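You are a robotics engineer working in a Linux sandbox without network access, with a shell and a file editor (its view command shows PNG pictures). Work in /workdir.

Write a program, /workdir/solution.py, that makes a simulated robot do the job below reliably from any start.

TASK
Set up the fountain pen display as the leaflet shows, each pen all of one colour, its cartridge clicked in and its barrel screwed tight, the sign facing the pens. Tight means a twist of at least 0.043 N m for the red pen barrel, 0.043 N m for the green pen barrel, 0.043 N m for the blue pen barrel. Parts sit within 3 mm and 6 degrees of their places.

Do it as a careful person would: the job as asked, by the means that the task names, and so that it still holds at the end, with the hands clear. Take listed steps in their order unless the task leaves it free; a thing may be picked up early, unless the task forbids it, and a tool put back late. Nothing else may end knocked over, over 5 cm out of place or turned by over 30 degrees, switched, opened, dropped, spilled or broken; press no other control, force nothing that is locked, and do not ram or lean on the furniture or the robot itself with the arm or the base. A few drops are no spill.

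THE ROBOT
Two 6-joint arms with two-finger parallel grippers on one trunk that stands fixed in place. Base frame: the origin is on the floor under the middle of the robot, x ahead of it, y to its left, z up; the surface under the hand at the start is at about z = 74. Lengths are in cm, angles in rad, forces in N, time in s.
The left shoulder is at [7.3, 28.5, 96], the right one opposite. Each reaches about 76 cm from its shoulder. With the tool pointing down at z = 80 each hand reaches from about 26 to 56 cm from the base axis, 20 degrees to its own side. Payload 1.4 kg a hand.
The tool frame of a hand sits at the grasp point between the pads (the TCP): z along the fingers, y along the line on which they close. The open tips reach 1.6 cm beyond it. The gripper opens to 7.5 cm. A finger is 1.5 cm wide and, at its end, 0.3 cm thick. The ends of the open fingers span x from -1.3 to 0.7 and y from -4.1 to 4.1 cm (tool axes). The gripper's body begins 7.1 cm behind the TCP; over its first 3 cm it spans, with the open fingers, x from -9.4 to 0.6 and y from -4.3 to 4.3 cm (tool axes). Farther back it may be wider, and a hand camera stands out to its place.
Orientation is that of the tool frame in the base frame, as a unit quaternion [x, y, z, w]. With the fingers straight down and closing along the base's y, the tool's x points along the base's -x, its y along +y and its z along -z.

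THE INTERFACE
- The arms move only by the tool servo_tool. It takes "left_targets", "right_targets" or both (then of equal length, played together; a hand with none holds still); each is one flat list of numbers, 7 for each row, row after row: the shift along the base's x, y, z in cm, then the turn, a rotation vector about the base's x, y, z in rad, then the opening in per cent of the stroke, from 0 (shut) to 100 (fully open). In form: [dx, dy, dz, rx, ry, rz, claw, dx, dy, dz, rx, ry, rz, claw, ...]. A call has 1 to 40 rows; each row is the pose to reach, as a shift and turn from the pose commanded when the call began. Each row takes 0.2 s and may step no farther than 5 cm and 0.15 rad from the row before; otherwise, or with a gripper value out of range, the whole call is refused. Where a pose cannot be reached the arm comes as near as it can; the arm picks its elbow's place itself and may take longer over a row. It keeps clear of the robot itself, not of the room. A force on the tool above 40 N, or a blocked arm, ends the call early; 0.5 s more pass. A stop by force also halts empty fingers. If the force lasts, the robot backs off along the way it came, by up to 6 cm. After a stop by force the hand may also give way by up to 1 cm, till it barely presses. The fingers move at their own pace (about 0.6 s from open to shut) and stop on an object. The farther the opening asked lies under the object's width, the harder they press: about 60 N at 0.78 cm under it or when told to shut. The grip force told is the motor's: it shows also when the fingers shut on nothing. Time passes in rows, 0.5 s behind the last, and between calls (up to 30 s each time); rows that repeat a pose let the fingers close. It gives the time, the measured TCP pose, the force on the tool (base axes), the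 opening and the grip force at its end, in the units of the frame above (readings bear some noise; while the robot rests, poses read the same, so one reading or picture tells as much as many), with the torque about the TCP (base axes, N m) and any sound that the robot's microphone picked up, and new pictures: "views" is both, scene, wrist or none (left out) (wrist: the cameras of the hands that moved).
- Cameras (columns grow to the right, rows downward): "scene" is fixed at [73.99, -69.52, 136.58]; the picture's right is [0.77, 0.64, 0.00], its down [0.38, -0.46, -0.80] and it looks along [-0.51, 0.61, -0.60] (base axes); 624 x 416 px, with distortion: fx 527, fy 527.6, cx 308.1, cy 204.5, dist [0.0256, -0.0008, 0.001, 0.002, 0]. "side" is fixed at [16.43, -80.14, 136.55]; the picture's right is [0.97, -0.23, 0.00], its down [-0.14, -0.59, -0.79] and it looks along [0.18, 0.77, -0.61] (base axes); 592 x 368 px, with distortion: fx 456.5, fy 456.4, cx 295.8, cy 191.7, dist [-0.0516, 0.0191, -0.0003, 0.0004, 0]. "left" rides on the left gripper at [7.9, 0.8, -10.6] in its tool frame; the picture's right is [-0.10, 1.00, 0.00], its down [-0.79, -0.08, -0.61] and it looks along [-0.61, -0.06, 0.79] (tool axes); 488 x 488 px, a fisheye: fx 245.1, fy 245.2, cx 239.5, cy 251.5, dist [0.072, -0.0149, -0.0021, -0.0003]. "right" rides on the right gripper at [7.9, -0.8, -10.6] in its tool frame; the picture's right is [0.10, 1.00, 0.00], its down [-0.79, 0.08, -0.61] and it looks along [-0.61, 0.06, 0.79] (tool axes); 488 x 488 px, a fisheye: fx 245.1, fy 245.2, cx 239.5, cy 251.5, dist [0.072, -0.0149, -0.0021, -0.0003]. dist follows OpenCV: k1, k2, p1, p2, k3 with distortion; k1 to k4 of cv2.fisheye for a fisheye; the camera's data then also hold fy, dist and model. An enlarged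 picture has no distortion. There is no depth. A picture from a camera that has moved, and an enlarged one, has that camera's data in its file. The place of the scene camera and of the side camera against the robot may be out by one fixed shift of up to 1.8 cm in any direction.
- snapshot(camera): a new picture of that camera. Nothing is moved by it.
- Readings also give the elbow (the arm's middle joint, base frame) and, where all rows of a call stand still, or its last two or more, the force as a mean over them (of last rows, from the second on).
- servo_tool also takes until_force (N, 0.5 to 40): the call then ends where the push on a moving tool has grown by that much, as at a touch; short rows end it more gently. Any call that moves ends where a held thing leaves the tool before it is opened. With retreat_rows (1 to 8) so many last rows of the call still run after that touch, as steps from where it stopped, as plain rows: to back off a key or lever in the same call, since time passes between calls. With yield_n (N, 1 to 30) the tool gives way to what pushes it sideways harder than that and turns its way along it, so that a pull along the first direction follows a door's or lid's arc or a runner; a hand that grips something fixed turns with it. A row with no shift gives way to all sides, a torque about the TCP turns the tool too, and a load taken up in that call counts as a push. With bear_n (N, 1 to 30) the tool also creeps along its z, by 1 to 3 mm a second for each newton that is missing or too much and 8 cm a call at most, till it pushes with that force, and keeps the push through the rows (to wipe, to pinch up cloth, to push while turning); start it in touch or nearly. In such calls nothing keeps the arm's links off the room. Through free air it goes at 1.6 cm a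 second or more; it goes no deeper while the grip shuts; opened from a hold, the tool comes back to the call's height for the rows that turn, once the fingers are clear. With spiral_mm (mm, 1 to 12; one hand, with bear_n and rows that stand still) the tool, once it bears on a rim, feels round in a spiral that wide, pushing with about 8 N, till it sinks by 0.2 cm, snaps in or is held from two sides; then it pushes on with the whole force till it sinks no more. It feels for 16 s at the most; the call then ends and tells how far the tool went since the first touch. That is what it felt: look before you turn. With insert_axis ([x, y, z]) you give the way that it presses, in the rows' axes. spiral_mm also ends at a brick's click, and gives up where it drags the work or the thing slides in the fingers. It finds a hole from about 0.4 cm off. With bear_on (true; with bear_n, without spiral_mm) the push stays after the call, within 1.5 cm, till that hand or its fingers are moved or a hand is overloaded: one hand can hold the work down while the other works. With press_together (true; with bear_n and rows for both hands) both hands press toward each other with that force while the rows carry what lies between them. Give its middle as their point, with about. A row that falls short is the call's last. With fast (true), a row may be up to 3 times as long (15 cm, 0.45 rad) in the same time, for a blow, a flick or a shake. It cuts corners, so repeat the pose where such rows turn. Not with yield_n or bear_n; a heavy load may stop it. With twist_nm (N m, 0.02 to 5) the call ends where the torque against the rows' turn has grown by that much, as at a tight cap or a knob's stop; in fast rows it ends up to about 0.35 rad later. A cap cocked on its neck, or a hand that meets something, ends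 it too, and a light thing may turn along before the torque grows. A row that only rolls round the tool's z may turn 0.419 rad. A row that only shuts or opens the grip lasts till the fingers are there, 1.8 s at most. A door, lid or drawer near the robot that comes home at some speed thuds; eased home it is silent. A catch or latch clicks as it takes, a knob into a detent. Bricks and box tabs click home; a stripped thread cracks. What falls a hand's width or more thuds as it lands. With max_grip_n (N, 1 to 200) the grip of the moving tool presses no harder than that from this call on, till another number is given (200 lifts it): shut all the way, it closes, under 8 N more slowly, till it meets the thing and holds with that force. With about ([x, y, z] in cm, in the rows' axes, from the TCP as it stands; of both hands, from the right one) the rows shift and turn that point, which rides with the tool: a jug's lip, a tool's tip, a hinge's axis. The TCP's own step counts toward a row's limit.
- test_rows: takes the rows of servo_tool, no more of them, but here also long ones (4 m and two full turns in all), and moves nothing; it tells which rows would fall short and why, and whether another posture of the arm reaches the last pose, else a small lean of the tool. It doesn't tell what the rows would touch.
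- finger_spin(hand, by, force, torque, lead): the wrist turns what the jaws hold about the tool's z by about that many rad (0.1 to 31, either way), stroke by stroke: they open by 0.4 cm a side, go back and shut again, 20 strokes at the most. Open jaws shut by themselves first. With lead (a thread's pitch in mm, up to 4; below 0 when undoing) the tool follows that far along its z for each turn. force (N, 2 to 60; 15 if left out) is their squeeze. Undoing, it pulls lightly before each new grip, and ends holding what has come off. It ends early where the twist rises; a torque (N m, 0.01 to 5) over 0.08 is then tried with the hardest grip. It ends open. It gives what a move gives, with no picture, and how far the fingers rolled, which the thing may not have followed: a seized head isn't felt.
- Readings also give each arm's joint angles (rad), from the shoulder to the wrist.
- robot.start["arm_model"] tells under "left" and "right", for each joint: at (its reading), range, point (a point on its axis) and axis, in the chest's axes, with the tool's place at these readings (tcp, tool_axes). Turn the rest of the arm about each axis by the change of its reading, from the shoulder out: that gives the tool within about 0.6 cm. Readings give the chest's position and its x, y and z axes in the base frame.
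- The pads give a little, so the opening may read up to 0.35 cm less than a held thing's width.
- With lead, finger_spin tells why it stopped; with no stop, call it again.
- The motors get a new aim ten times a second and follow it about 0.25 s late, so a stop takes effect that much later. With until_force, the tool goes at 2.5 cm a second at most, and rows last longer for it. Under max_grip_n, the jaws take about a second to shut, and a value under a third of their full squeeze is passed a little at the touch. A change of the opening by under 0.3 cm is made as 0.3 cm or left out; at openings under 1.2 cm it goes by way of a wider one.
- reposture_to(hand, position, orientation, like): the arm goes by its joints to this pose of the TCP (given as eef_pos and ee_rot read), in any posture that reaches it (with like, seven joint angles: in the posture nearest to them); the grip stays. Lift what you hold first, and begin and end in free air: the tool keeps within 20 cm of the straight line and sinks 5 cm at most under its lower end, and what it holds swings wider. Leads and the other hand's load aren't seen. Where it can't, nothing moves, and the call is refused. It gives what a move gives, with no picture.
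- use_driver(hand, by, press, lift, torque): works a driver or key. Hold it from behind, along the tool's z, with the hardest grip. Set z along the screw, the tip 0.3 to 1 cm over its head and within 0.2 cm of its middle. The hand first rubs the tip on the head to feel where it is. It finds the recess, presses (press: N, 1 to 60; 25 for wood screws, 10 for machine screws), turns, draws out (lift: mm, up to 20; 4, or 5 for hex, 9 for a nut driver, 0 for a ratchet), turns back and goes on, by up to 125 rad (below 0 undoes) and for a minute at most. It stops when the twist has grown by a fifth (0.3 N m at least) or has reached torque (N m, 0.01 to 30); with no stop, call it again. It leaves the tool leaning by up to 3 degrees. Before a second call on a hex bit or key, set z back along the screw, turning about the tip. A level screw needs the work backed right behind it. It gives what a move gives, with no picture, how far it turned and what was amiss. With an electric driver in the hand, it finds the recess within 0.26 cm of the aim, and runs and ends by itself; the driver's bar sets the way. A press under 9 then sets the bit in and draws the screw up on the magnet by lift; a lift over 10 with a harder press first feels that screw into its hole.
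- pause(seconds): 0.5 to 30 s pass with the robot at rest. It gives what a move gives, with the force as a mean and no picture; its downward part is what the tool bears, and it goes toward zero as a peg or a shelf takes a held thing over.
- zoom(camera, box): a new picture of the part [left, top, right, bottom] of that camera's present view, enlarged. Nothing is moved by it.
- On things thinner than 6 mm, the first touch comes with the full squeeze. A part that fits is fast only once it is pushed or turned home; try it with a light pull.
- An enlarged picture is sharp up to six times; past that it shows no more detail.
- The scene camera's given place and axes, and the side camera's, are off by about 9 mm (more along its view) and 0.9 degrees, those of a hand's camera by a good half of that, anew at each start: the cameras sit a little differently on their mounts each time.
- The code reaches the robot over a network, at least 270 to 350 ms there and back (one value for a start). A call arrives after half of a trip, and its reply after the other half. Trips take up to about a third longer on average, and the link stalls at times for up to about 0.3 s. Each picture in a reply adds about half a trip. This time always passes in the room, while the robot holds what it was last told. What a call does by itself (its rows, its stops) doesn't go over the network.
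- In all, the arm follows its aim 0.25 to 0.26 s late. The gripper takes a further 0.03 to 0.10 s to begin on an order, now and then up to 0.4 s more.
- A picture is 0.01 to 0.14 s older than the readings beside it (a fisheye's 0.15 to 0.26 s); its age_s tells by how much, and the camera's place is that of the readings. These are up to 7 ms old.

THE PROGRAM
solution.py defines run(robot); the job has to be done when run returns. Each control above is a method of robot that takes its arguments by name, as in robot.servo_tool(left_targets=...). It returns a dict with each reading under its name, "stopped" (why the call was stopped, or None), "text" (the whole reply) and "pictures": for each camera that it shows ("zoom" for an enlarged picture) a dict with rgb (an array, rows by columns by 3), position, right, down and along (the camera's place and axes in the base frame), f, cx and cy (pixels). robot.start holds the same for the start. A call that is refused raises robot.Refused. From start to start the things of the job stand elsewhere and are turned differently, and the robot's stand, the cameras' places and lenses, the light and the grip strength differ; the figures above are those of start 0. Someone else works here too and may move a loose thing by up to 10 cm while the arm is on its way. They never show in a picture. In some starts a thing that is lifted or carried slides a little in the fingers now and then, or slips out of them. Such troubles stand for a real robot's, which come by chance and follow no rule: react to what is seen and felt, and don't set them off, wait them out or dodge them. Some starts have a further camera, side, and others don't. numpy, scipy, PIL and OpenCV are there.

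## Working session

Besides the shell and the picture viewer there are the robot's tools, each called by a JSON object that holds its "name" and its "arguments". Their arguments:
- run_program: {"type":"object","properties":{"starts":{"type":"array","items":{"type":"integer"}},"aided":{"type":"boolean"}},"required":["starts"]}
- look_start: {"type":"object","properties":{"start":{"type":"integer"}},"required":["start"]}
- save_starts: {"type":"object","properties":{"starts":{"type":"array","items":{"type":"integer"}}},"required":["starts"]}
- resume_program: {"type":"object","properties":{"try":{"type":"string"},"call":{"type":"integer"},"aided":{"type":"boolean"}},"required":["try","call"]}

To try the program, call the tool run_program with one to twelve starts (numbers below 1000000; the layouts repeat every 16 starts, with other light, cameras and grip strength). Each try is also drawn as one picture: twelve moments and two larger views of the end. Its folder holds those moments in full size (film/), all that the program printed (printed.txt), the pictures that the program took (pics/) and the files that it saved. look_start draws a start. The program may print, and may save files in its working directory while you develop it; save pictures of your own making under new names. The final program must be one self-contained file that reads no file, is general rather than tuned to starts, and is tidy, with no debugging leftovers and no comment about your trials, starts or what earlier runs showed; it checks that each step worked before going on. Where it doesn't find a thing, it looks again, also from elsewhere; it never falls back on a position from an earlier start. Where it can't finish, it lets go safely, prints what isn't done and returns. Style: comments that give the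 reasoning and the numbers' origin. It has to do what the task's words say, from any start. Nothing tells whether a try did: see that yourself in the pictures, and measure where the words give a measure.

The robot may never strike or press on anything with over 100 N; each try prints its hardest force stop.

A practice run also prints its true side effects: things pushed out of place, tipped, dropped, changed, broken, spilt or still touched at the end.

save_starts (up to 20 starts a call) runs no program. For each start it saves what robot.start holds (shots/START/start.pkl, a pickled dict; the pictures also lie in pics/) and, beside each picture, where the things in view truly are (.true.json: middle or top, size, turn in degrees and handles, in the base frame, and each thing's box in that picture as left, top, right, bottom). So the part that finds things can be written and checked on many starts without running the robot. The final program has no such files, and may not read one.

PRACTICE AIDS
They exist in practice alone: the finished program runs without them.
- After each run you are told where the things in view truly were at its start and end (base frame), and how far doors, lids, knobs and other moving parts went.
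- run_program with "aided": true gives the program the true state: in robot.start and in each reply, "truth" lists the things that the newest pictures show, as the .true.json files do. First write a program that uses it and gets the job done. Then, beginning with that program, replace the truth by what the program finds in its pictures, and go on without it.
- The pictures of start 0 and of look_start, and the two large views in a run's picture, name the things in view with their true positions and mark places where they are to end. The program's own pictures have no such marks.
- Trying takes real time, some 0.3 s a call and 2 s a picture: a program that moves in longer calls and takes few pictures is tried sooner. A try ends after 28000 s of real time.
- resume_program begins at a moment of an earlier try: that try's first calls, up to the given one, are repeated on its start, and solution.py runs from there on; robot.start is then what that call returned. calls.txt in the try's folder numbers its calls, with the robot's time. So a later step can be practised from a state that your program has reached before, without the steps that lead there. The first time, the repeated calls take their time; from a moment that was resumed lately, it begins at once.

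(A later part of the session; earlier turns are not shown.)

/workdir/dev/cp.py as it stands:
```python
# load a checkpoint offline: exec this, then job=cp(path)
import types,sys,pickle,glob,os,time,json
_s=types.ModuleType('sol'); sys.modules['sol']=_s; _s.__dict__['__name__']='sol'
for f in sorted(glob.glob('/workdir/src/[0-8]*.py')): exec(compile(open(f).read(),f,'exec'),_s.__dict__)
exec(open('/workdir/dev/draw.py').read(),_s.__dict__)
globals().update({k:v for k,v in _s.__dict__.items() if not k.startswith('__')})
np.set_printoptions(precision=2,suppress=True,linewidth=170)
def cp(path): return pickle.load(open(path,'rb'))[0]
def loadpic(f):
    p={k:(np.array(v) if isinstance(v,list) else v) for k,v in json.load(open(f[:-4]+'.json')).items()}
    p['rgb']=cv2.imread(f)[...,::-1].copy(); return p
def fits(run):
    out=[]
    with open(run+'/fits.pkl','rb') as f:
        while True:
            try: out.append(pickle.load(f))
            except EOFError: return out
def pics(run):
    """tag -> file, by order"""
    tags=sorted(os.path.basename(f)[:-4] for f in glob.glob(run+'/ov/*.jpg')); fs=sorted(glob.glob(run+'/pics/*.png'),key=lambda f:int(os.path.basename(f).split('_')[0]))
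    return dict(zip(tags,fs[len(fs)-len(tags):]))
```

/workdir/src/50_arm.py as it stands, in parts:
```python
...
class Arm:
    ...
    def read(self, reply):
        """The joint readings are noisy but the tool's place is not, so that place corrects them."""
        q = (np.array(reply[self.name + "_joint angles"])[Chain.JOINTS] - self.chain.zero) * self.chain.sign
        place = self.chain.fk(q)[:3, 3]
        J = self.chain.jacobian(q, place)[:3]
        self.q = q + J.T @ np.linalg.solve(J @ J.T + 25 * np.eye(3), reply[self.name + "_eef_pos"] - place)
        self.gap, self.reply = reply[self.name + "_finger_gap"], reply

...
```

```bash
cd /workdir && sed -n '/CHECKPOINT 1/,$p' runs/027_start21/log.txt | cut -c1-170 | head -60; echo; sed -n '/CHECKPOINT 1/,$p' runs/027_start26/log.txt | cut -c1-200 | grep -v "sees stand\|sees barrel holder\|sees nib holder" | head -90
```

```text
 117  208  CHECKPOINT 1 117
 117  208  > persist green cartridge
 117  208   > install green cartridge
 117  208    > fetch green cartridge
 117  208     > pick right green cartridge grip(tilt 30 w 0.70 span 0.70 c 0.2) 2.20
 117  208      > reach_for right green cartridge grip(tilt 30 w 0.70 span 0.70 c 0.2) 2.20
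 118  216         right 25 rows at [ 51.2 -26.1  84.9] miss mm [2.5 0.  4.7] q [  0 -17  10 -15   0   1]
 119  216         right sees stand 0.91/89 su 1.1 d [0.6 1.4 0.4] r [-0.1  0.1  0. ]
 119  216         right sees barrel holder 0.81/92 su 1.3 d [0.1 0.4 0.1] r [ 0.   0.1 -0. ]
 119  216         right MISSES green cartridge 0.02/63
 119  216       > seen_anyhow green cartridge
 120  216          scene sees barrel holder 1.00/47 su 1.0 d [0. 0. 0.] r [ 0. -0. -0.]
 121  216          side sees stand 1.00/36 su 0.7 d [-0.  0. -0.] r [0. 0. 0.]
 121  216          side sees barrel holder 0.84/197 su 0.6 d [-0. -0. -0.] r [-0.  0.  0.]
 121  216          side MISSES green cartridge 0.02/63
 121  216   TROUBLE the green cartridge is not where it was
 121  216   > recover green cartridge 1
 121  216    > back_off right
 123  222       right 11 rows at [ 50.8 -26.3  89.2] miss mm [-3.3 -0.2 -5.3] q [-1  4 14 -2  0 -3]
 123  222    > follow_stand
 124  222       scene sees stand 1.00/130 su 0.9 d [-0. -0. -0.] r [0. 0. 0.]
 124  222    > sees green cartridge
 124  222     > go_and_see right [ 50.82 -25.71  76.9 ]
 125  224        right 4 rows at [ 50.3 -26.5  84.7] miss mm [ 2.8 -0.6  2.4] q [ -3   5 -18  10  -3  -1]
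 126  224     > recognise right <sol.View object at 0x7fe9dad8ff70> barrel holder
 126  224        right sees barrel holder 0.97/92 su 0.8 d [ 0.6  0.4 -0. ] r [ 0.1  0.  -0. ]
 127  224       right sees barrel holder 0.96/45 su 1.9 d [0.1 0.1 0.2] r [ 0.  -0.   0.1]
 127  224       right MISSES green cartridge 0.03/63
 127  224    > find [green cartridge]
 128  232       right 17 rows at [ 23.  -49.9  99. ] miss mm [0.2 1.1 0.2] q [ 4 -7  6 -4 -1 -6]
 131  232       search side green cartridge none
 132  232       search side green cartridge none
 132  232     > go_and_see right [ 58. -30.  74.]
 133  240        right 17 rows at [ 57.6 -29.3  90.8] miss mm [-3.6 -1.1  0.4] q [-2 -9 11  5  4  8]
 135  240       search right green cartridge none
 136  240       search right green cartridge none
 136  240     > go_and_see right [ 36. -30.  74.]
 137  244        right 8 rows at [ 40.7 -28.4  90.3] miss mm [5.5 1.1 1.3] q [  1  14 -23   3  -2   1]
 139  244       search right green cartridge none
 140  244       search right green cartridge none
 140  244     > go_and_see right [ 58. -12.  74.]
 141  250        right 10 rows at [ 57.5 -11.4  90.8] miss mm [-1.7 -1.1  0.5] q [ -1 -10  15  -4  -1   0]
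 142  250     > go_and_see right [ 36. -12.  74.]
 143  254        right 9 rows at [38.4 -8.1 90.1] miss mm [ 2.2  0.4 -0.6] q [ -3   9 -10   2  -1  -2]
 144  254     > go_and_see right [ 58. -45.  74.]
 145  259        right 17 rows at [ 58.1 -44.2  90.8] miss mm [-0.8  0.4  0. ] q [ 3 -6 11 -6  8  0]
 146  259     > go_and_see right [ 36. -45.  74.]
 147  262        right 8 rows at [ 40.9 -45.   90.1] miss mm [ 4.1  0.2 -0.6] q [ 2  9 -9 -6 -7  2]
 149  262       search right green cartridge none
 150  262       search right green cartridge none
 150  262     > go_and_see left [58.  6. 74.]
 151  267        right 9 rows at [ 22.9 -49.8  98.9] miss mm [-1.   1.7 -0.8] q [ 1 -3  8  0 -2 -6]
 151  267     > go_and_see left [36.  6. 74.]
 152  271        left 19 rows at [38.2  7.8 91.4] miss mm [-0.6  2.6 -1.3] q [  2  -9  17 -11  -9   2]
 153  271     > go_and_see left [58. 24. 74.]
 154  275        left 11 rows at [57.4 26.5 91.5] miss mm [-2.9 -2.6 -0.8] q [ -4 -14  28 -10   1  -1]
 155  275     > go_and_see left [36. 24. 74.]
 156  279        left 11 rows at [38.2 26.3 91.7] miss mm [6.6 0.2 1.3] q [  0  27 -40  19   4  -3]
 157  279     > go_and_see left [58. 42. 74.]
 158  283        left 12 rows at [56.9 44.6 92. ] miss mm [0.9 1.7 4.3] q [ 2 -4 -9  1  0  4]

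 129  234  CHECKPOINT 1 129
 129  234  > persist red cartridge
 129  234   > install red cartridge
 129  234    > fetch red cartridge
 129  234     > pick right red cartridge grip(tilt 30 w 0.70 span 0.70 c 0.2) 2.20
 129  234      > reach_for right red cartridge grip(tilt 30 w 0.70 span 0.70 c 0.2) 2.20
 130  242         right 20 rows at [ 42.1 -21.1  84.5] miss mm [2.1 0.5 0.6] q [-2 -1 -2 -7 -3 -4]
 131  242         right sees red cartridge 0.97/63 su 1.0 d [-0.1 -0.1  0.1] r [ 0.2  0.  -0. ]
 131  242       > close_in right  [0.  0.  1.6]  0.25
 132  244          right 8 rows at [ 41.8 -21.2  81.2] miss mm [-1.5 -0.   3.2] q [  3 -11   3  10   3  11]
 133  244          right sees red cartridge 0.92/63 su 1.6 d [-0.1 -0.   0.3] r [ 0.1 -0.  -0. ]
 134  247         right 5 rows at [ 42.  -21.2  78.9] miss mm [1.4 0.1 0.7] q [-2 -2 -1 -3 -1  1]
 134  247      > shut_on right red cartridge 0.70 25
 135  249         right grip (0, 25) -> gap 0.59 force 27.1
 136  252        right 10 rows at [ 41.7 -21.4  82.8] miss mm [-1.4 -0.7 -3.7] q [ 0 15 -6  8  0  0]
 136  252      > check_hold right
 137  252         right sees red cartridge 1.00/44 su 1.1 d [0.  0.4 1.1] r [ 0.5 -0.6 -0. ]
 137  252    > set_in right red cartridge
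 138  259       right 21 rows at [52.5  4.3 87.2] miss mm [ 0.3 -2.4  4.7] q [ -2 -10   0   8   6  -2]
 138  259     > check_hold right
 139  259        right sees red cartridge 0.95/44 su 1.8 d [ 0.1 -0.1  0.7] r [-0.2  0.3  0. ]
 139  259     > sight right red cartridge True
 140  259        right sees red nib unit 0.95/105 su 0.4 d [ 0. -0. -0.] r [-0.1  0.   0. ]
 140  259        right sees red cartridge 0.96/42 su 1.5 d [-0.  -0.   0.2] r [-0.   0.1  0. ]
 141  259        scene sees red nib unit 0.93/105 su 1.0 d [0.  0.1 0.1] r [ 0.1  0.  -0.1]
 141  259        scene sees red cartridge 1.00/35 su 1.7 d [ 0.8 -0.7  0. ] r [ 0.3 -0.4 -0. ]
 142  259        side sees red nib unit 0.84/105 su 0.5 d [-0. -0. -0.] r [ 0. -0.  0.]
 142  259        side sees red cartridge 1.00/31 su 1.0 d [-0. -0. -0.] r [-0.   0.1 -0. ]
 142  259     > land right red cartridge
 142  259      > close_in right  [0.  0.  1.5]  0.12
 143  264         right 7 rows at [52.6  4.7 85. ] miss mm [1.3 2.9 2.9] q [ 1 -1 -6 -5 -7 -1]
 143  264       > sight right red cartridge True
 144  264          right MISSES nib holder 0.44/16
 144  264          right sees red nib unit 0.95/104 su 1.0 d [0.1 0.  0. ] r [-0.  -0.   0.1]
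 144  264          right sees red cartridge 0.98/38 su 1.6 d [-0. -0.  0.] r [-0.  0.  0.]
 145  264          scene sees red nib unit 0.97/95 su 0.8 d [-0.  0.  0.] r [ 0.  0. -0.]
 145  264          scene sees red cartridge 1.00/33 su 1.3 d [ 0.1 -0.1  0. ] r [ 0.  0. -0.]
 146  264          side sees red nib unit 0.86/94 su 1.1 d [0.  0.  0.1] r [0. 0. 0.]
 146  264          side sees red cartridge 1.00/31 su 1.4 d [ 0.1 -0.   0.1] r [ 0.  0. -0.]
 147  268         right 7 rows at [52.5  4.4 84.6] miss mm [ 0.3 -0.2 -1. ] q [ 0  2 -1 -1  1  0]
 147  268       > sight right red cartridge True
 148  268          right sees red nib unit 0.96/93 su 0.7 d [0. 0. 0.] r [-0. -0.  0.]
 148  268          right sees red cartridge 1.00/38 su 1.3 d [-0.  0.  0.] r [-0.  0.  0.]
 149  268          scene sees red nib unit 0.95/93 su 0.3 d [0. 0. 0.] r [ 0. -0. -0.]
 149  268          scene sees red cartridge 1.00/31 su 1.3 d [0.  0.1 0. ] r [-0.  0. -0.]
 150  268          side sees red nib unit 0.81/92 su 0.8 d [-0.  0.  0.] r [ 0. -0. -0.]
 150  268          side sees red cartridge 1.00/30 su 1.0 d [-0.  0.  0.] r [ 0.  0. -0.]
 151  271        right 6 rows at [52.8  4.7 84.3] miss mm [3.5 1.8 2.2] q [  1   0  -3 -14   6  -1]
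 151  271     > settle right red cartridge
 151  271      > sunk right red cartridge
 152  273         right 4 rows at [52.7  4.6 84.1] miss mm [-0.7 -0.3 -1.2] q [ 2  0  4 -1  5  0]
 152  273       > sight right red cartridge True
 153  273          right sees red nib unit 0.88/92 su 0.9 d [ 0.5  0.6 -0.9] r [ 2.1 -2.2  0.5]
 153  273          right sees red cartridge 0.97/26 su 1.6 d [-0.1  0.   0.1] r [ 0. -0.  0.]
 154  273          scene sees red nib unit 0.98/83 su 0.9 d [ 1.4 -0.2  0.9] r [ 1.9 -1.   0.1]
 154  273          scene sees red cartridge 1.00/21 su 1.2 d [ 0.2 -0.1  0.1] r [-0.1  0.2 -0. ]
 155  273          side sees red nib unit 0.82/80 su 0.8 d [-0.  0. -0.] r [ 0.  -0.   0.2]
 155  273          side sees red cartridge 1.00/20 su 1.0 d [-0.  0. -0.] r [ 0. -0.  0.]
 155  273       height -0.05 [0.28 0.04 0.85]
 155  273   TROUBLE the right arm cannot reach along its way
 155  273   > recover red cartridge 1
 155  273    > back_off right
 157  279       right 11 rows at [52.7  4.8 89.4] miss mm [-0.4  1.2  1.4] q [ 4 -7  9 -8  6  3]
 157  279    > follow_stand
 158  279   > install red cartridge
 158  279    > fetch red cartridge
 158  279     > hand_over right red cartridge
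 158  279   TROUBLE the hands find no place to pass the red cartridge
 158  279   > recover red cartridge 2
 158  279    > back_off right
 160  284       right 11 rows at [50.6  3.6 93. ] miss mm [ 0.9  1.1 -6.2] q [  1  19 -13   3   3   0]
 160  284    > follow_stand
 161  284   > install red cartridge
 161  284    > fetch red cartridge
 161  284     > hand_over right red cartridge
 161  284   TROUBLE the hands find no place to pass the red cartridge
 161  284   > recover red cartridge 3
 161  284    > back_off right
 163  288       right 10 rows at [48.4  2.4 97. ] miss mm [-0.2  0.1 -3.2] q [ 1  2  8 -6  1  1]
 163  288    > follow_stand
 164  288    > calibrate left
 164  288     > go_and_see left [50.41 13.8  76.  ]
 165  295        right 25 rows at [ 22.9 -49.9  99.3] miss mm [-1.4  0.8  2.9] q [  1 -11  -1   5   4   0]
 166  299        left 16 rows at [41.9 17.7 96.4] miss mm [-2.6  0.2  0.5] q [ -2 -16  21 -11  -3  -8]
 167  299     > recognise left <sol.View object at 0x7fa3675b3ed0> stand
 168  299       left MISSES nib holder 0.79/41
 168  299     > go_and_see left [45.36 38.85 75.89]
 169  305        left 14 rows at [45.7 37.4 96.2] miss mm [-0.7 -0.   1.3] q [ 2 -1 -5  7  5  8]
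 170  305     > recognise left <sol.View object at 0x7fa367560230> nib holder
 171  305     > go_and_see left [45.36 38.83 75.89]
```

```bash
cd /workdir && sed -n '/CHECKPOINT 0/,/TROUBLE/p' runs/027_start20/log.txt | cut -c1-170; grep -n "blue nib" runs/027_start20/log.txt | head -8 | cut -c1-170; cat dev/V dev/crop.py
```

```text
  45   80  CHECKPOINT 0 45
  45   80  > persist blue nib unit
  45   80   > install blue nib unit
  45   80    > fetch blue nib unit
  45   80     > pick left blue nib unit grip(tilt -90 w 1.26 span 1.26 c 0.0) 2.76
  45   80      > reach_for left blue nib unit grip(tilt -90 w 1.26 span 1.26 c 0.0) 2.76
  46   96         left 21 rows at [57.9 22.5 81.1] miss mm [-1.1  0.6  1.3] q [ -2 -15  26 -16  -6 -13]
  47   96         left roll -1.6
  47   96         left sees blue nib unit 0.60/91 su 2.1 d [ 0.6 -4.3 -3.2] r [ 0.3  0.4 -0. ]
  47   96       > close_in left  [0.  0.  1.6]  0.25
  48   99          left 8 rows at [58.3 22.1 77.8] miss mm [ 1.3 -2.3  2.8] q [-5 -3 -4  1 -4  4]
  49   99          left MISSES blue nib unit 0.26/133
  49   99        > seen_anyhow blue nib unit
  50   99           scene roll -1.6
  50   99           scene sees blue nib unit 0.76/63 su 0.8 d [-0.1  0.  -0. ] r [-0.   0.1  0.1]
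  51  103         left 7 rows at [58.3 22.3 75.9] miss mm [ 1.7 -0.5  7.2] q [  0  -7 -15  17   1   1]
  51  103      > shut_on left blue nib unit 1.26 45
  52  105         left grip (0, 45) -> gap 1.45 force 40.5
  53  108        left 9 rows at [57.7 22.5 79.1] miss mm [ -4.9   1.1 -11. ] q [ 1 24 -5 10  3 -1]
  53  108      > check_hold left
  54  108         left MISSES blue nib unit 0.31/108
  54  108       > seen_anyhow blue nib unit
  54  108     > hand_over left blue nib unit
  55  118        left 37 rows at [37.3  9.9 88.2] miss mm [ 2.8 -0.8  2. ] q [  0   1 -12   1  -1   9]
  55  118      > check_hold left
  56  118         left sees nib holder 0.93/36 su 1.4 d [ 2.7 -1.2  0.5] r [-0.5  0.1 -0. ]
  56  118         left MISSES blue nib unit 0.28/107
  56  118       > seen_anyhow blue nib unit
  58  127        right 32 rows at [30.7  4.3 89.5] miss mm [0.7 1.1 1. ] q [-1 -5 -5 12 -1  2]
  58  127      > check_hold left
  59  127         left sees nib holder 1.00/35 su 0.5 d [ 0.  -0.   0.1] r [-0.  0. -0.]
  59  127         left MISSES blue nib unit 0.24/107
  59  127       > seen_anyhow blue nib unit
  60  127        right sees stand 0.99/126 su 1.0 d [ 2.  -0.5 -1.3] r [-0.1 -0.2  0. ]
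  60  127        right MISSES blue nib unit 0.37/117
  60  127      > seen_anyhow blue nib unit
  60  127      > close_in right  [-1.39 -0.67  0.4 ]  0.15
  61  131         right 8 rows at [34.2  5.9 88.6] miss mm [ 1.  -0.8  2. ] q [ -4   1   3 -15  -4  -1]
  62  131         right sees stand 0.99/156 su 1.6 d [-0.5  1.  -0.6] r [ 0.  0. -0.]
  62  131         right MISSES blue nib unit 0.44/75
  62  131       > seen_anyhow blue nib unit
  63  134         right 7 rows at [34.1  5.9 88.4] miss mm [ 0.4 -0.2  0. ] q [-2  4  1 -9 -3  0]
  64  134         right sees stand 1.00/172 su 1.8 d [-0.1  0.5 -0.3] r [ 0. -0. -0.]
  64  134         right MISSES blue nib unit 0.34/71
  64  134       > seen_anyhow blue nib unit
  64  134      > close_in right  [-1.55 -0.75  0.45]  0.12
  65  138         right 7 rows at [35.1  6.4 88.1] miss mm [ 0.2 -0.3 -0.1] q [-1  2  1 -3  0  3]
  66  138         right sees stand 0.99/183 su 0.7 d [ 0.1 -0.1 -0.2] r [-0. -0.  0.]
  66  138         right MISSES blue nib unit 0.30/74
  66  138       > seen_anyhow blue nib unit
  66  138      > shut_on right blue nib unit 1.11 45
  67  141         right grip (0, 45) -> gap 0.55 force 49.7
  67  141   TROUBLE the right hand shut to 0.55 cm on the blue nib unit
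79:  36   73   > find [bottle,red nib unit,green nib unit,blue nib unit]
85:  43   80      scene sees blue nib unit 0.80/91 su 1.1 d [-0. -0. -0.] r [0.  0.3 0. ]
95:  45   80    = blue nib unit [58.15 22.69 74.72] yaw -211.3 lean 90.3 None
105:  45   80  > persist blue nib unit
106:  45   80   > install blue nib unit
107:  45   80    > fetch blue nib unit
108:  45   80     > pick left blue nib unit grip(tilt -90 w 1.26 span 1.26 c 0.0) 2.76
109:  45   80      > reach_for left blue nib unit grip(tilt -90 w 1.26 span 1.26 c 0.0) 2.76
#!/bin/bash
# dev/V RUN cols scale n1 n2 ... : overlays by call number
d=$(ls -d /workdir/runs/$1* | tail -1); c=$2; s=$3; shift 3; fs=""
for n in "$@"; do fs="$fs $(ls $d/ov/$(printf %04d $n)_*)"; done
python /workdir/dev/mont.py /workdir/dev/a.png $c x$s $fs
# dev/crop.py RUN thing z halfcm n1 n2 ...: raw crops round a point of a thing, with the fitted outline sparse
exec(open('/workdir/dev/cp.py').read())
run=sorted(glob.glob('/workdir/runs/%s*'%sys.argv[1]))[-1]; name=sys.argv[2]; z=float(sys.argv[3]); half=float(sys.argv[4])
P=pics(run); F=fits(run); job=cp(run+'/cp_0.pkl'); th=[t for t in job.world.things if t.name==name][0]; ims=[]
for n in sys.argv[5:]:
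    tag=[t for t in P if t.startswith('%04d'%int(n))][0]; v=View(loadpic(P[tag])); f=[f for f in F if f[0]==tag and f[1]==name]
    if not f: print('no fit',tag); continue
    T=f[-1][2]; c=apply(T,(0,0,z)); u=v.pixels(c); r=half*v.f[0]/norm(c); S=330; k=S/(2*r)
    M=np.array([[k,0,S/2-k*u[0]],[0,k,S/2-k*u[1]]]); im=cv2.warpAffine((255*(v.rgb/255)**0.6).astype(np.uint8),M,(S,S),flags=cv2.INTER_CUBIC)
    for p in v.pixels(apply(T,th.outline(inv(T)[:3,3])[:,:3])): cv2.circle(im,tuple(int(round(x)) for x in np.clip(M@np.r_[p,1],-99,999)),1,(255,255,0),-1)
    cv2.putText(im,tag,(3,12),0,0.45,(255,0,0),1); ims.append(im)
sheet(ims,4)
```

```bash
cd /workdir && cat dev/cp.py; sed -n '/calibrate left/,$p' runs/027_start26/log.txt | grep -n "TROUBLE\|!!" | cut -c1-200; awk '$1>=195 && $1<=240' runs/027_start26/log.txt | cut -c1-160 | grep -v "sees stand\|sees barrel holder\|sees nib holder" | grep -B28 -A3 '!!' | head -50; dev/V 027_start20 3 0.8 43 47 49
```

```text
# load a checkpoint offline: exec this, then job=cp(path)
import types,sys,pickle,glob,os,time,json
_s=types.ModuleType('sol'); sys.modules['sol']=_s; _s.__dict__['__name__']='sol'
for f in sorted(glob.glob('/workdir/src/[0-8]*.py')): exec(compile(open(f).read(),f,'exec'),_s.__dict__)
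exec(open('/workdir/dev/draw.py').read(),_s.__dict__)
globals().update({k:v for k,v in _s.__dict__.items() if not k.startswith('__')})
np.set_printoptions(precision=2,suppress=True,linewidth=170)
def cp(path): return pickle.load(open(path,'rb'))[0]
def loadpic(f):
    p={k:(np.array(v) if isinstance(v,list) else v) for k,v in json.load(open(f[:-4]+'.json')).items()}
    p['rgb']=cv2.imread(f)[...,::-1].copy(); return p
def fits(run):
    out=[]
    with open(run+'/fits.pkl','rb') as f:
        while True:
            try: out.append(pickle.load(f))
            except EOFError: return out
def pics(run):
    """tag -> file, by order"""
    tags=sorted(os.path.basename(f)[:-4] for f in glob.glob(run+'/ov/*.jpg')); fs=sorted(glob.glob(run+'/pics/*.png'),key=lambda f:int(os.path.basename(f).split('_')[0]))
    return dict(zip(tags,fs[len(fs)-len(tags):]))
367: 155  273   TROUBLE the right arm cannot reach along its way
376: 158  279   TROUBLE the hands find no place to pass the red cartridge
385: 161  284   TROUBLE the hands find no place to pass the red cartridge
455: 190  348   TROUBLE the hands find no place to pass the red cartridge
609: 263  477      !! servo_tool stopped in row 2 (left hand): the force on the tool passed its limit at 68 N (the readings are from after the stop); the commanded pose is now the measured one 
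610: 263  477   TROUBLE the left arm did not get there: stopped in row 2 (left hand): the force on the tool passed its limit at 68 N (the readings are from after the stop); the commanded pose is now t
664: 298  560   TROUBLE the red cartridge is not where it was
```

View /workdir/dev/a.png

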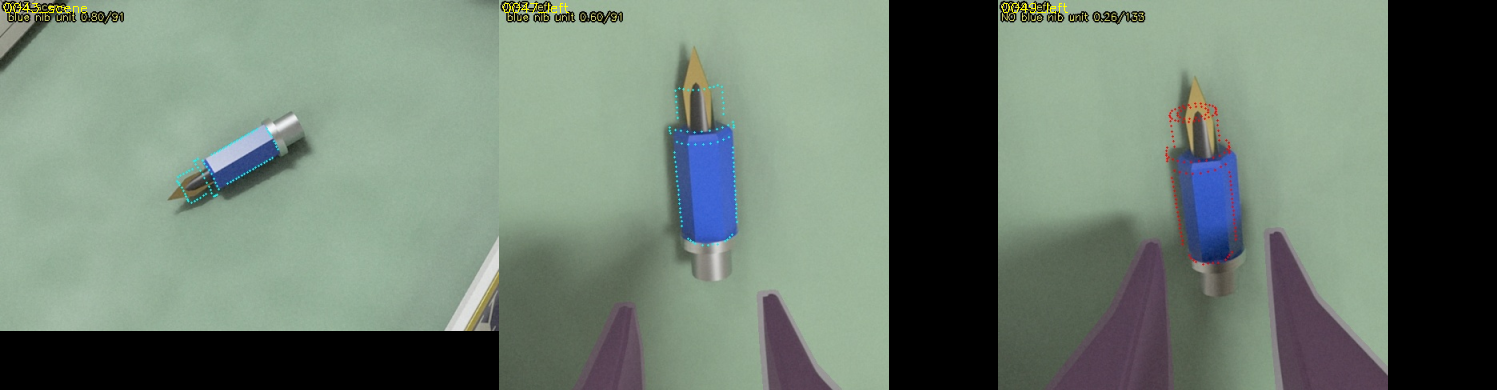

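```bash
cd /workdir && sed -n '456,612p' runs/027_start26/log.txt | cut -c1-150 | grep -v "sees stand\|sees barrel holder\|sees nib holder\|> sight\|> check_hold\|side sees\|scene sees" | awk '$1<200 || $1>232'  | head -80; grep -n "barrel holder" runs/027_start21/log.txt | head -5 | cut -c1-150; dev/V 027_start21 3 0.7 7 119 126
```

```text
 187  346     > go_and_see right [50.44 13.76 76.  ]
 188  348        right 4 rows at [ 49.1 -13.2  93.7] miss mm [-3.2 -1.3  2.6] q [ -1 -15  13   4   1  -4]
 189  348     > recognise right <sol.View object at 0x7fa3675a32f0> stand
 190  348       right MISSES nib holder 0.14/44
 190  348   > install red cartridge
 190  348    > fetch red cartridge
 190  348     > hand_over right red cartridge
 190  348   TROUBLE the hands find no place to pass the red cartridge
 190  348   > recover red cartridge 4
 190  348    > back_off right
 192  354       right 10 rows at [ 49.3 -16.8  97. ] miss mm [ 0.1 -0.  -2.4] q [ 1  0  8 -8  3  0]
 192  354    > lay_down right
 193  357       right 15 rows at [ 30.  -30.6  80.3] miss mm [ 1.2  1.9 -1.9] q [ -1  12 -14   7 -11  -2]
 194  360       right 10 rows at [ 29.9 -30.6  76.4] miss mm [-0.3  1.2 -0.2] q [ 1 -3 -1  2 -7  5]
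 194  360     > let_go right
 195  362        right grip (1.9899999999999998,) -> gap 2.00 force 0.2
 195  362     > rise right red cartridge
 196  364        right 8 rows at [ 29.9 -30.6  80. ] miss mm [ 1.3  0.6 -0.8] q [ 0  5 -4 -3  0  2]
 196  364     > find [red cartridge]
 197  370        right 15 rows at [ 22.7 -49.8  98.9] miss mm [-3.   1.9 -1. ] q [-2 -8 14  0  2 -6]
 199  370      > go_and_see right [ 36. -30.  74.]
 233  429         left sees red cartridge 0.98/59 su 2.9 d [ 0.4 -0.2 -0.1] r [-0.1  0.  -0.1]
 233  429      > shut_on left red cartridge 0.70 25
 234  432         left grip (0, 25) -> gap 0.59 force 37.6
 234  432      > let_go right 1.00
 235  433         right grip (1.58,) -> gap 1.57 force 0.1
 236  436        right 11 rows at [39.4  8.1 88.5] miss mm [ 0.7 -0.7 -0.2] q [-4  2  2 -6 -6 -1]
 237  436         left sees red cartridge 1.00/47 su 1.4 d [-0.1  0.8 -2. ] r [-2.4 -0.1  0. ]
 237  436    > set_in left red cartridge
 238  445       right 34 rows at [ 22.8 -50.1  98.7] miss mm [-1.6 -0.8 -2.7] q [-1  0 11 -9  8 -4]
 239  452       left 22 rows at [52.6  5.  87.6] miss mm [ 0.7 -3.1  8.3] q [ -2 -14  -4   1   8  -3]
 240  452        left sees red cartridge 0.91/49 su 0.2 d [ 0.1  0.  -0.1] r [-0.1  0.   0. ]
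 241  452        left sees red nib unit 0.97/105 su 1.1 d [ 1.4 -0.5  0.5] r [-4.   1.8 -0.4]
 241  452        left sees red cartridge 1.00/44 su 0.5 d [-0. -0.  0.] r [-0.1  0.   0. ]
 243  452     > land left red cartridge
 243  452      > close_in left  [0.  0.  1.5]  0.12
 244  457         left 7 rows at [52.1  5.  84.8] miss mm [0.7 0.4 1.1] q [ 1 -2  2 -4 -1  2]
 245  457          left sees red nib unit 0.84/105 su 0.9 d [ 0.1  0.1 -0. ] r [0.2 0.1 0. ]
 245  457          left sees red cartridge 0.98/50 su 1.3 d [-0.7 -5.6 -0.3] r [-4.6 -1.2  0. ]
 248  462         left 8 rows at [51.2  5.2 85. ] miss mm [-1.1  0.7 -1.1] q [ 0 -1  4  1  3  6]
 249  462          left sees red nib unit 1.00/63 su 1.1 d [ 0.   0.1 -0.1] r [-0.1 -0.1  0.1]
 249  462          left sees red cartridge 0.90/53 su 1.1 d [ 0.5  0.6 -0.4] r [-3.2  3.4  0.1]
 252  466        left 7 rows at [51.2  5.3 84.1] miss mm [-0.4 -0.8 -1.1] q [-2  3 -1  0  0 -2]
 252  466     > settle left red cartridge
 252  466      > sunk left red cartridge
 253  467         left 4 rows at [51.1  5.4 83.7] miss mm [-0.8  0.5 -3.9] q [ 1  8  1 -2  3  0]
 254  467          left sees red nib unit 0.98/59 su 0.5 d [ 0. -0. -0.] r [-0. -0. -0.]
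 254  467          left sees red cartridge 1.00/30 su 1.3 d [-0.1 -0.   0.1] r [ 0.  0. -0.]
2:   0    0   > find [stand,barrel holder,nib holder,leaflet]
6:   5    8      scene sees barrel holder 0.72/309 su 0.6 d [-0.   0.2  0.3] r [ 0.1 -0.   0. ]
15:  10    8      scene sees barrel holder 0.89/225 su 0.7 d [0.  0.  0.1] r [ 0. -0.  0.]
17:  11    8      side sees barrel holder 0.84/126 su 1.2 d [ 0.1  0.7 -1.3] r [ 0.3 -0.2  0. ]
25:  13   19      left MISSES barrel holder 0.82/201
```

View /workdir/dev/a.png

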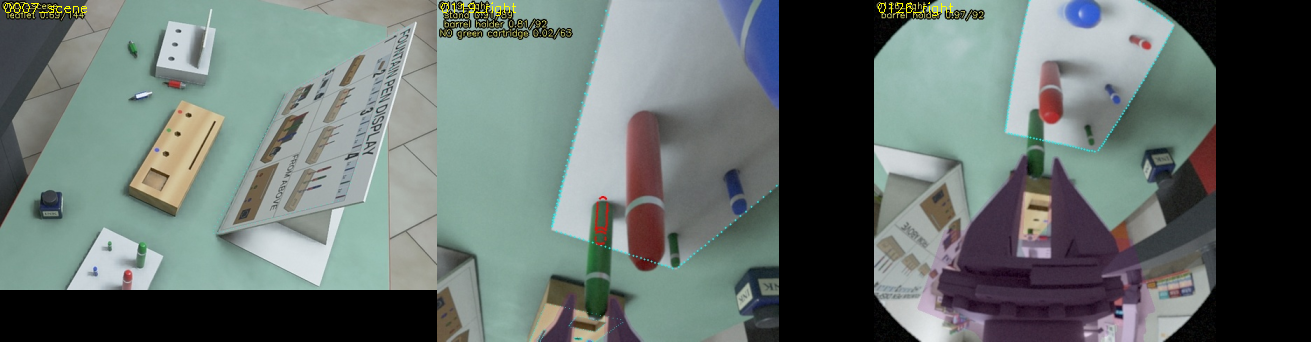

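```bash
cd /workdir && sed -n '588,666p' runs/027_start26/log.txt | cut -c1-130 | grep -v "sees stand\|sees barrel holder\|sees nib holder\|> sight\|> check_hold\|side sees\|scene sees" | head -44; grep -n "^26[0-4] " runs/027_start26/calls.txt | cut -c1-400; dev/V 027_start26 4 0.6 241 254 255 256
```

```text
 249  462          left sees red nib unit 1.00/63 su 1.1 d [ 0.   0.1 -0.1] r [-0.1 -0.1  0.1]
 249  462          left sees red cartridge 0.90/53 su 1.1 d [ 0.5  0.6 -0.4] r [-3.2  3.4  0.1]
 252  466        left 7 rows at [51.2  5.3 84.1] miss mm [-0.4 -0.8 -1.1] q [-2  3 -1  0  0 -2]
 252  466     > settle left red cartridge
 252  466      > sunk left red cartridge
 253  467         left 4 rows at [51.1  5.4 83.7] miss mm [-0.8  0.5 -3.9] q [ 1  8  1 -2  3  0]
 254  467          left sees red nib unit 0.98/59 su 0.5 d [ 0. -0. -0.] r [-0. -0. -0.]
 254  467          left sees red cartridge 1.00/30 su 1.3 d [-0.1 -0.   0.1] r [ 0.  0. -0.]
 256  467       height -0.77 [-0.09  0.06  0.13]
 256  467    > press_in left red cartridge
 256  467     > push_home left red cartridge
 257  470        left 2 rows at [51.2  5.4 83.7] miss mm [-0.1 -0.5 -0.1] q [ 1  0 -1  1  5  2]
 258  471        left 2 rows at [51.1  5.3 83.6] miss mm [-0.7 -1.1 -1.2] q [-2  3  1 -4  1 -2]
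 259  472        left 2 rows at [51.   5.3 83.3] miss mm [-1.4 -0.2 -2.2] q [-1  4  5 -7  2 -2]
 260  474        left 2 rows at [50.9  5.3 83.2] miss mm [-0.8 -0.4 -1.6] q [ 0  3  0  1  4 -1]
 261  475        left 2 rows at [50.8  5.1 83. ] miss mm [-0.8 -1.5 -1.6] q [-3  5  0 -3  0 -2]
 262  476        left 2 rows at [50.7  5.2 82.7] miss mm [-1.5  1.3 -3.3] q [ 3  4  5 -3  7 -2]
 263  477      !! servo_tool stopped in row 2 (left hand): the force on the tool passed its limit at 68 N (the readings are from a
 263  477   TROUBLE the left arm did not get there: stopped in row 2 (left hand): the force on the tool passed its limit at 68 N (
 263  477   > recover red cartridge 5
 263  477    > back_off left
 265  480       left grip (1.2,) -> gap 1.21 force 0.1
 266  483       left 11 rows at [48.   6.9 83.2] miss mm [ -9.3   5.4 -16. ] q [ 4 17  9 31 10  1]
 266  483    > follow_stand
 267  483    > sees red cartridge
 267  483     > go_and_see left [50.17  5.7  77.71]
 267  483     > go_and_see right [50.17  5.7  77.71]
 268  489        left 23 rows at [22.9 50.7 98. ] miss mm [-1.1  7.2 -9.7] q [ 27  33   4 -21  16  26]
 268  489     > seen_anyhow red cartridge
 269  489        scene MISSES red cartridge 0.00/44
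 270  489        side MISSES red cartridge 0.00/44
 270  489    > find [red cartridge]
 272  489     > go_and_see left [58.  6. 74.]
 273  500        left 24 rows at [44.  -1.  92.6] miss mm [-10.8  -5.7   4.6] q [-40 -72 129 -96 -51 -26]
 274  500     > go_and_see left [36.  6. 74.]
 275  503        left 6 rows at [33.1  4.3 93.3] miss mm [-6.7 -3.1 -3.4] q [-30  -3  28 -18 -25 -19]
 277  503       search left red cartridge none
 278  503       search left red cartridge none
 278  503     > go_and_see right [ 58. -12.  74.]
 279  513        left 20 rows at [22.5 50.8 99.2] miss mm [-4.7  8.3  1.9] q [ 53  32 -40  28  46  59]
 280  519        right 23 rows at [ 58.1 -10.5  90.1] miss mm [-4. -0. -2.] q [  5 -14  30  -9  11   6]
 281  519     > go_and_see left [58. 24. 74.]
 282  525        right 23 rows at [ 23.4 -50.4  98.9] miss mm [ 3.9 -3.6 -1. ] q [  2  18 -17  -4  -1   0]
 283  530        left 19 rows at [58.3 23.2 91.9] miss mm [-1.6  1.7 12.6] q [  8  -9 -35  47  20  17]
260:260 473.7 s servo_tool
261:261 474.9 s servo_tool
262:262 476.1 s servo_tool
263:263 477.4 s servo_tool
264:264 478.7 s pause
```

View /workdir/dev/a.png

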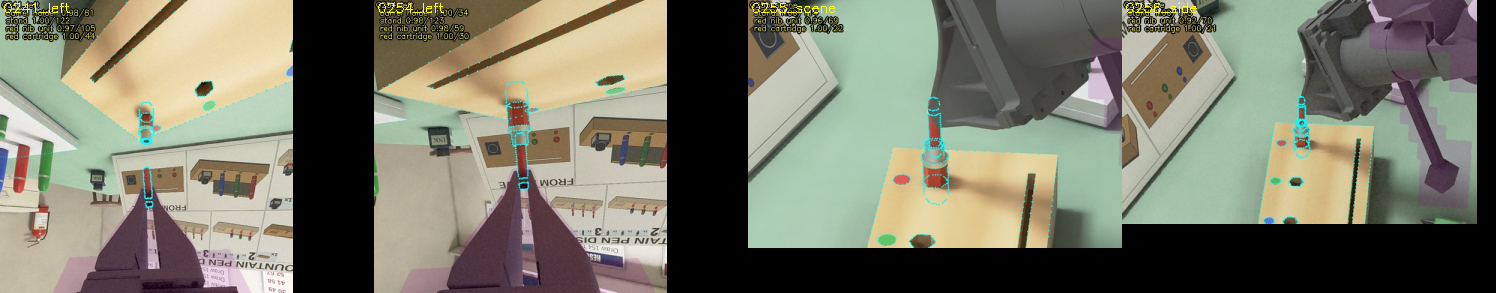

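```bash
cd /workdir && awk '$1>=295 && $1<=337' runs/027_start48/log.txt | cut -c1-120 | grep "rows at\|!!" | head -24; python - <<'E'
exec(open('/workdir/dev/cp.py').read())
for r in ('027_start48','027_start24','027_start25'):
  for k in (0,2,3):
    j=cp('/workdir/runs/%s/cp_%d.pkl'%(r,k))
    print(r,k,[(a.name,np.round(a.sag*1e3).astype(int)) for a in j.world.arms])
j=cp('/workdir/runs/027_start48/cp_3.pkl'); print(j.world.arms[0].reply['text'][:900])
E
```

```text
 296  608       left 23 rows at [44.3 -6.3 86. ] miss mm [0.  0.8 0.5] q [ 0 -2  1  1 -2  3]
 298  618       left 28 rows at [45.1 -5.3 85.8] miss mm [-0.6 -0.3 -0.8] q [ -2  -2   7  -9  -3 -12]
 303  631       left 23 rows at [44.3 -6.4 85.9] miss mm [ 0.8  0.2 -0.6] q [ 2 -1  4 -6  0  0]
 305  640     !! servo_tool stopped in row 20 (left hand): the torque grew by the amount asked; the commanded pose is no
 310  651       left 17 rows at [44.  -6.3 85.9] miss mm [-2.7  1.   0.1] q [ -5   5 -10  23  -7  -6]
 312  656     !! servo_tool stopped in row 6 (left hand): the torque grew by the amount asked; the commanded pose is now
 317  665       left 5 rows at [44.3 -6.3 86. ] miss mm [0.4 0.7 0.8] q [  4   2 -11  11   8   6]
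 319  671     !! servo_tool stopped in row 5 (left hand): the torque grew by the amount asked; the commanded pose is now
 324  680       left 5 rows at [44.3 -6.4 86. ] miss mm [ 0.  -0.1  1.2] q [ 0  1 -8  6  2 10]
 326  684     !! servo_tool stopped in row 4 (left hand): the torque grew by the amount asked; the commanded pose is now
 331  692       left 4 rows at [44.3 -6.4 86. ] miss mm [ 0.1 -0.2  1.2] q [ 0  0 -5  5  1  3]
 333  699     !! servo_tool stopped in row 9 (left hand): the torque grew by the amount asked; the commanded pose is now
027_start48 0 [('left', array([ 2, -5,  0, -2,  2,  1])), ('right', array([-2, -2, -2, -1, -2, -1]))]
027_start48 2 [('left', array([ 1, -3, -1,  1,  0,  1])), ('right', array([-1, -3,  2, -3,  3,  2]))]
027_start48 3 [('left', array([  2, -12,  19, -28,  -4, -13])), ('right', array([ 3, -5,  1,  0,  3,  4]))]
027_start24 0 [('left', array([ 3, -5,  0, -5,  3, -7])), ('right', array([-5,  3, -4,  0, -3, -1]))]
027_start24 2 [('left', array([  3,   2, -11,   5,   2,   3])), ('right', array([ 0, -8,  2, -1,  3,  5]))]
027_start24 3 [('left', array([ -6, -20,  35, -55,  -1, -10])), ('right', array([-2,  0, -5,  5,  0, -3]))]
027_start25 0 [('left', array([ 0,  0,  2,  0, -1, -2])), ('right', array([-3, -1,  2,  1, -1, -1]))]
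027_start25 2 [('left', array([-1,  3, -6,  4,  0,  2])), ('right', array([-1, -8,  0, -1,  0, -1]))]
027_start25 3 [('left', array([-1,  3, -6,  4,  0,  2])), ('right', array([  0, -11,   7, -23,  -3, -13]))]
time_s: 709.1
left_eef_pos: [46.42, -5.8, 91.13]
left_ee_rot: [-0.052, 0.922, -0.037, 0.383]
left_wrist_force: [-0.5, -0.2, -1.8]
left_torque: [-0.06, -0.01, 0.01]
left_finger_gap: 3.0
left_grasp_force: 0.1
left_joint angles: [0.831, 0.653, 0.0, 1.36, 0.513, 2.101, 0.771]
left_elbow: [18.2, 16.69, 116.99]
right_eef_pos: [25.22, -50.68, 99.21]
right_ee_rot: [0.439, 0.898, -0.018, 0.039]
right_wrist_force: [-0.3, -0.1, 0.3]
right_torque: [-0.01, 0.01, -0.02]
right_finger_gap: 2.89
right_grasp_force: 0.2
right_joint angles: [-0.831, 0.127, 0.0, 1.632, 1.297, 1.576, 0.077]
right_elbow: [9.59, -33.9, 122.2]
left joints allow a turn about the tool's z of: [2.793, -1.222]
chest position: [-0.0, -0.0, 95.99]
chest axes: [[1.0, 0.0, 0.0], [0.0, 1.0, 0.0], [0.0, 0.0, 1.0]]
```

```bash
cd /workdir && sed -n '1,125p' src/30_vision.py; grep -n "^def \|^class " src/30_vision.py; cat dev/ed.py
```

```text
# ----------------------------------------------------------------------------------------------
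# Pictures, and fitting a known outline to one.
# ----------------------------------------------------------------------------------------------

# Typical tints as (log R/G, log B/G), with the picture balanced so that the table has its own.
TINTS = {"table": (-0.27, -0.21), "white": (0.0, 0.0), "wood": (0.2, -0.42),
         "red": (0.8, 0.0), "green": (-0.68, -0.56), "blue": (-0.35, 0.55)}
SHADES = list(TINTS) + ["dark", "unseen"]


class View:
    """One picture with its lens. `told` is the camera's pose as the robot reports it."""

    def __init__(self, picture):
        self.rgb = np.asarray(picture["rgb"], np.float32)
        self.size = np.array(self.rgb.shape[1::-1])
        axes = np.array([picture["right"], picture["down"], picture["along"]], float).T
        self.told = pose(Rotation.from_matrix(axes).as_matrix(), picture["position"])
        self.f = np.array([picture["f"], picture.get("fy", picture["f"])], float)
        self.centre = np.array([picture["cx"], picture["cy"]], float)
        self.dist = None if picture.get("dist") is None else np.asarray(picture["dist"], float)
        self.fisheye = picture.get("model") == "fisheye"
        self.hidden = np.zeros(self.rgb.shape[:2], np.uint8)
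        self._blurred = {}

    def pixels(self, points):
        """Points in the camera's frame -> pixels."""
        P = np.asarray(points, float)
        if self.fisheye:
            r = np.maximum(np.hypot(P[..., 0], P[..., 1]), 1e-9)
            t = np.minimum(np.arctan2(r, P[..., 2]), 1.5)
            k1, k2, k3, k4 = self.dist[:4]
            t2 = t * t
            bent = t * (1 + t2 * (k1 + t2 * (k2 + t2 * (k3 + t2 * k4))))
            return P[..., :2] * (bent / r)[..., None] * self.f + self.centre
        u = P[..., :2] / np.maximum(P[..., 2:], 0.05)
        if self.dist is not None:
            k1, k2, p1, p2 = self.dist[:4]
            x, y = u[..., 0], u[..., 1]
            r2 = np.minimum(x * x + y * y, 2.0)
            s = 1 + k1 * r2 + k2 * r2 * r2
            u = np.stack([x * s + 2 * p1 * x * y + p2 * (r2 + 2 * x * x),
                          y * s + p1 * (r2 + 2 * y * y) + 2 * p2 * x * y], -1)
        return u * self.f + self.centre

    def blurred(self, sigma):
        if sigma not in self._blurred:
            self._blurred[sigma] = cv2.GaussianBlur(self.rgb, (0, 0), sigma)
        return self._blurred[sigma]

    def sample(self, uv, sigma=0.7):
        uv = np.asarray(uv, np.float32)
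        grid = uv.reshape(len(uv), -1, 2)
        found = cv2.remap(self.blurred(sigma), grid[..., 0], grid[..., 1], cv2.INTER_LINEAR,
                          borderMode=cv2.BORDER_REPLICATE)
        return found.reshape(uv.shape[:-1] + (3,))

    def shows(self, uv):
        """Which pixels lie in the picture and are not behind the robot."""
        inside = np.all((uv > 2) & (uv < self.size - 3), axis=-1)
        if self.fisheye:
            inside &= np.linalg.norm(uv - self.centre, axis=-1) < 0.6 * self.size[0]
        at = np.clip(uv, 0, self.size - 1).astype(int)
        return inside & (self.hidden[at[..., 1], at[..., 0]] == 0)

    def hide(self, solids, margin):
        """Mark what convex solids (corner lists in the camera's frame) cover, plus a margin."""
        for corners in solids:
            corners = corners[corners[:, 2] > 0.5]
            if len(corners) < 3:
                continue
            hull = cv2.convexHull(np.clip(self.pixels(corners), -9999, 9999).astype(np.int32))
            cv2.fillConvexPoly(self.hidden, hull, 1)
            rim = margin * self.f[0] / np.linalg.norm(corners, axis=1).mean()
            cv2.polylines(self.hidden, [hull], True, 1, int(min(2 * rim + 2, 200)))

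    def shades(self, uv, table):
        """The index in SHADES of what each pixel shows, given the table's colour in this camera."""
        rgb = self.sample(uv)
        level = np.log(rgb + 8) - np.log(table + 8)
        tint = level[..., ::2] - level[..., 1:2] + TINTS["table"]
        found = np.argmin([np.square(tint - typical).sum(axis=-1) for typical in TINTS.values()], axis=0)
        found[rgb.max(axis=-1) < 0.27 * table.max()] = SHADES.index("dark")
        found[~self.shows(uv)] = SHADES.index("unseen")
        return found


# How the colour changes when an edge is crossed outward; ANY accepts every change.
ANY = np.zeros(3)
LIGHTER = unit([1, 1, 1])
LEAVING = {"red": unit([-2, 1, 1]), "green": unit([1, -2, 1]), "blue": unit([1, 1, -2])}


def edge_rows(points, along, outward, change, weight=1.0):
    """An outline is an array with one row per sample: place, tangent, outward, change, weight."""
    rows = np.zeros((len(points), 13))
    rows[:, :3], rows[:, 3:6], rows[:, 6:9] = points, along, outward
    rows[:, 9:12], rows[:, 12] = change, weight
    return rows


def line_edge(a, b, outward, change, step, weight=1.0):
    a, b = np.asarray(a, float), np.asarray(b, float)
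    n = max(2, round(norm(b - a) / step))
    part = (np.arange(n) + 1) / (n + 1)
    return edge_rows(a + np.outer(part, b - a), unit(b - a), outward, change, weight)


def polygon_edge(corners, change, step, weight=1.0):
    corners = np.asarray(corners, float)
    return np.vstack([line_edge(a, b, unit((a + b) / 2 - corners.mean(axis=0)), change, step, weight)
                      for a, b in zip(corners, np.roll(corners, -1, axis=0))])


def circle_edge(centre, radius, change, n, weight=1.0, middle=0.0, span=2 * math.pi, outward=None):
    a = middle + span * ((np.arange(n) + 0.5) / n - 0.5)
    out = np.c_[np.cos(a), np.sin(a), np.zeros(n)]
    return edge_rows(np.asarray(centre, float) + radius * out, np.c_[-out[:, 1], out[:, 0], out[:, 2]],
                     out if outward is None else outward, change, weight)


def near_arc(eye, z, radius, outward, change, weight=1.0, span=2.1):
    """The part of a ring round the z axis that faces the eye."""
13:class View:
96:def edge_rows(points, along, outward, change, weight=1.0):
104:def line_edge(a, b, outward, change, step, weight=1.0):
111:def polygon_edge(corners, change, step, weight=1.0):
117:def circle_edge(centre, radius, change, n, weight=1.0, middle=0.0, span=2 * math.pi, outward=None):
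124:def near_arc(eye, z, radius, outward, change, weight=1.0, span=2.1):
129:def flanks(eye, low, high, change, step, weight=1.0):
140:def box_edges(eye, low, high, step, foot=1.0):
156:def skyline(eye, low, high, rounding, change, step):
173:def rectangle(x, y, z, half_x, half_y):
178:def hexagon(x, y, z, across_flats):
184:def find_edges(view, uv, normal, change, reach):
215:class Fit:
227:def pixel_slopes(view, T, points, normal):
235:def likely_poses(view, outline, T, spread, hidden):
258:def fit_outline(view, outline, prior, spread, guess=None, reach_cm=None, hidden=None):
def sub(p,*pairs):
    import glob
    p=glob.glob('/workdir/src/%s*'%p)[0] if not p.startswith('/') else p
    s=open(p).read()
    for a,b in zip(pairs[::2],pairs[1::2]):
        assert s.count(a)==1,(p,s.count(a),a)
        s=s.replace(a,b)
    open(p,'w').write(s)
def between(p,a,b,new):
    import glob
    p=glob.glob('/workdir/src/%s*'%p)[0] if not p.startswith('/') else p; s=open(p).read()
    assert s.count(a)==1,(p,s.count(a),a)
    i=s.index(a); j=s.index(b,i+1) if b else len(s)
    open(p,'w').write(s[:i]+new+s[j:])
```

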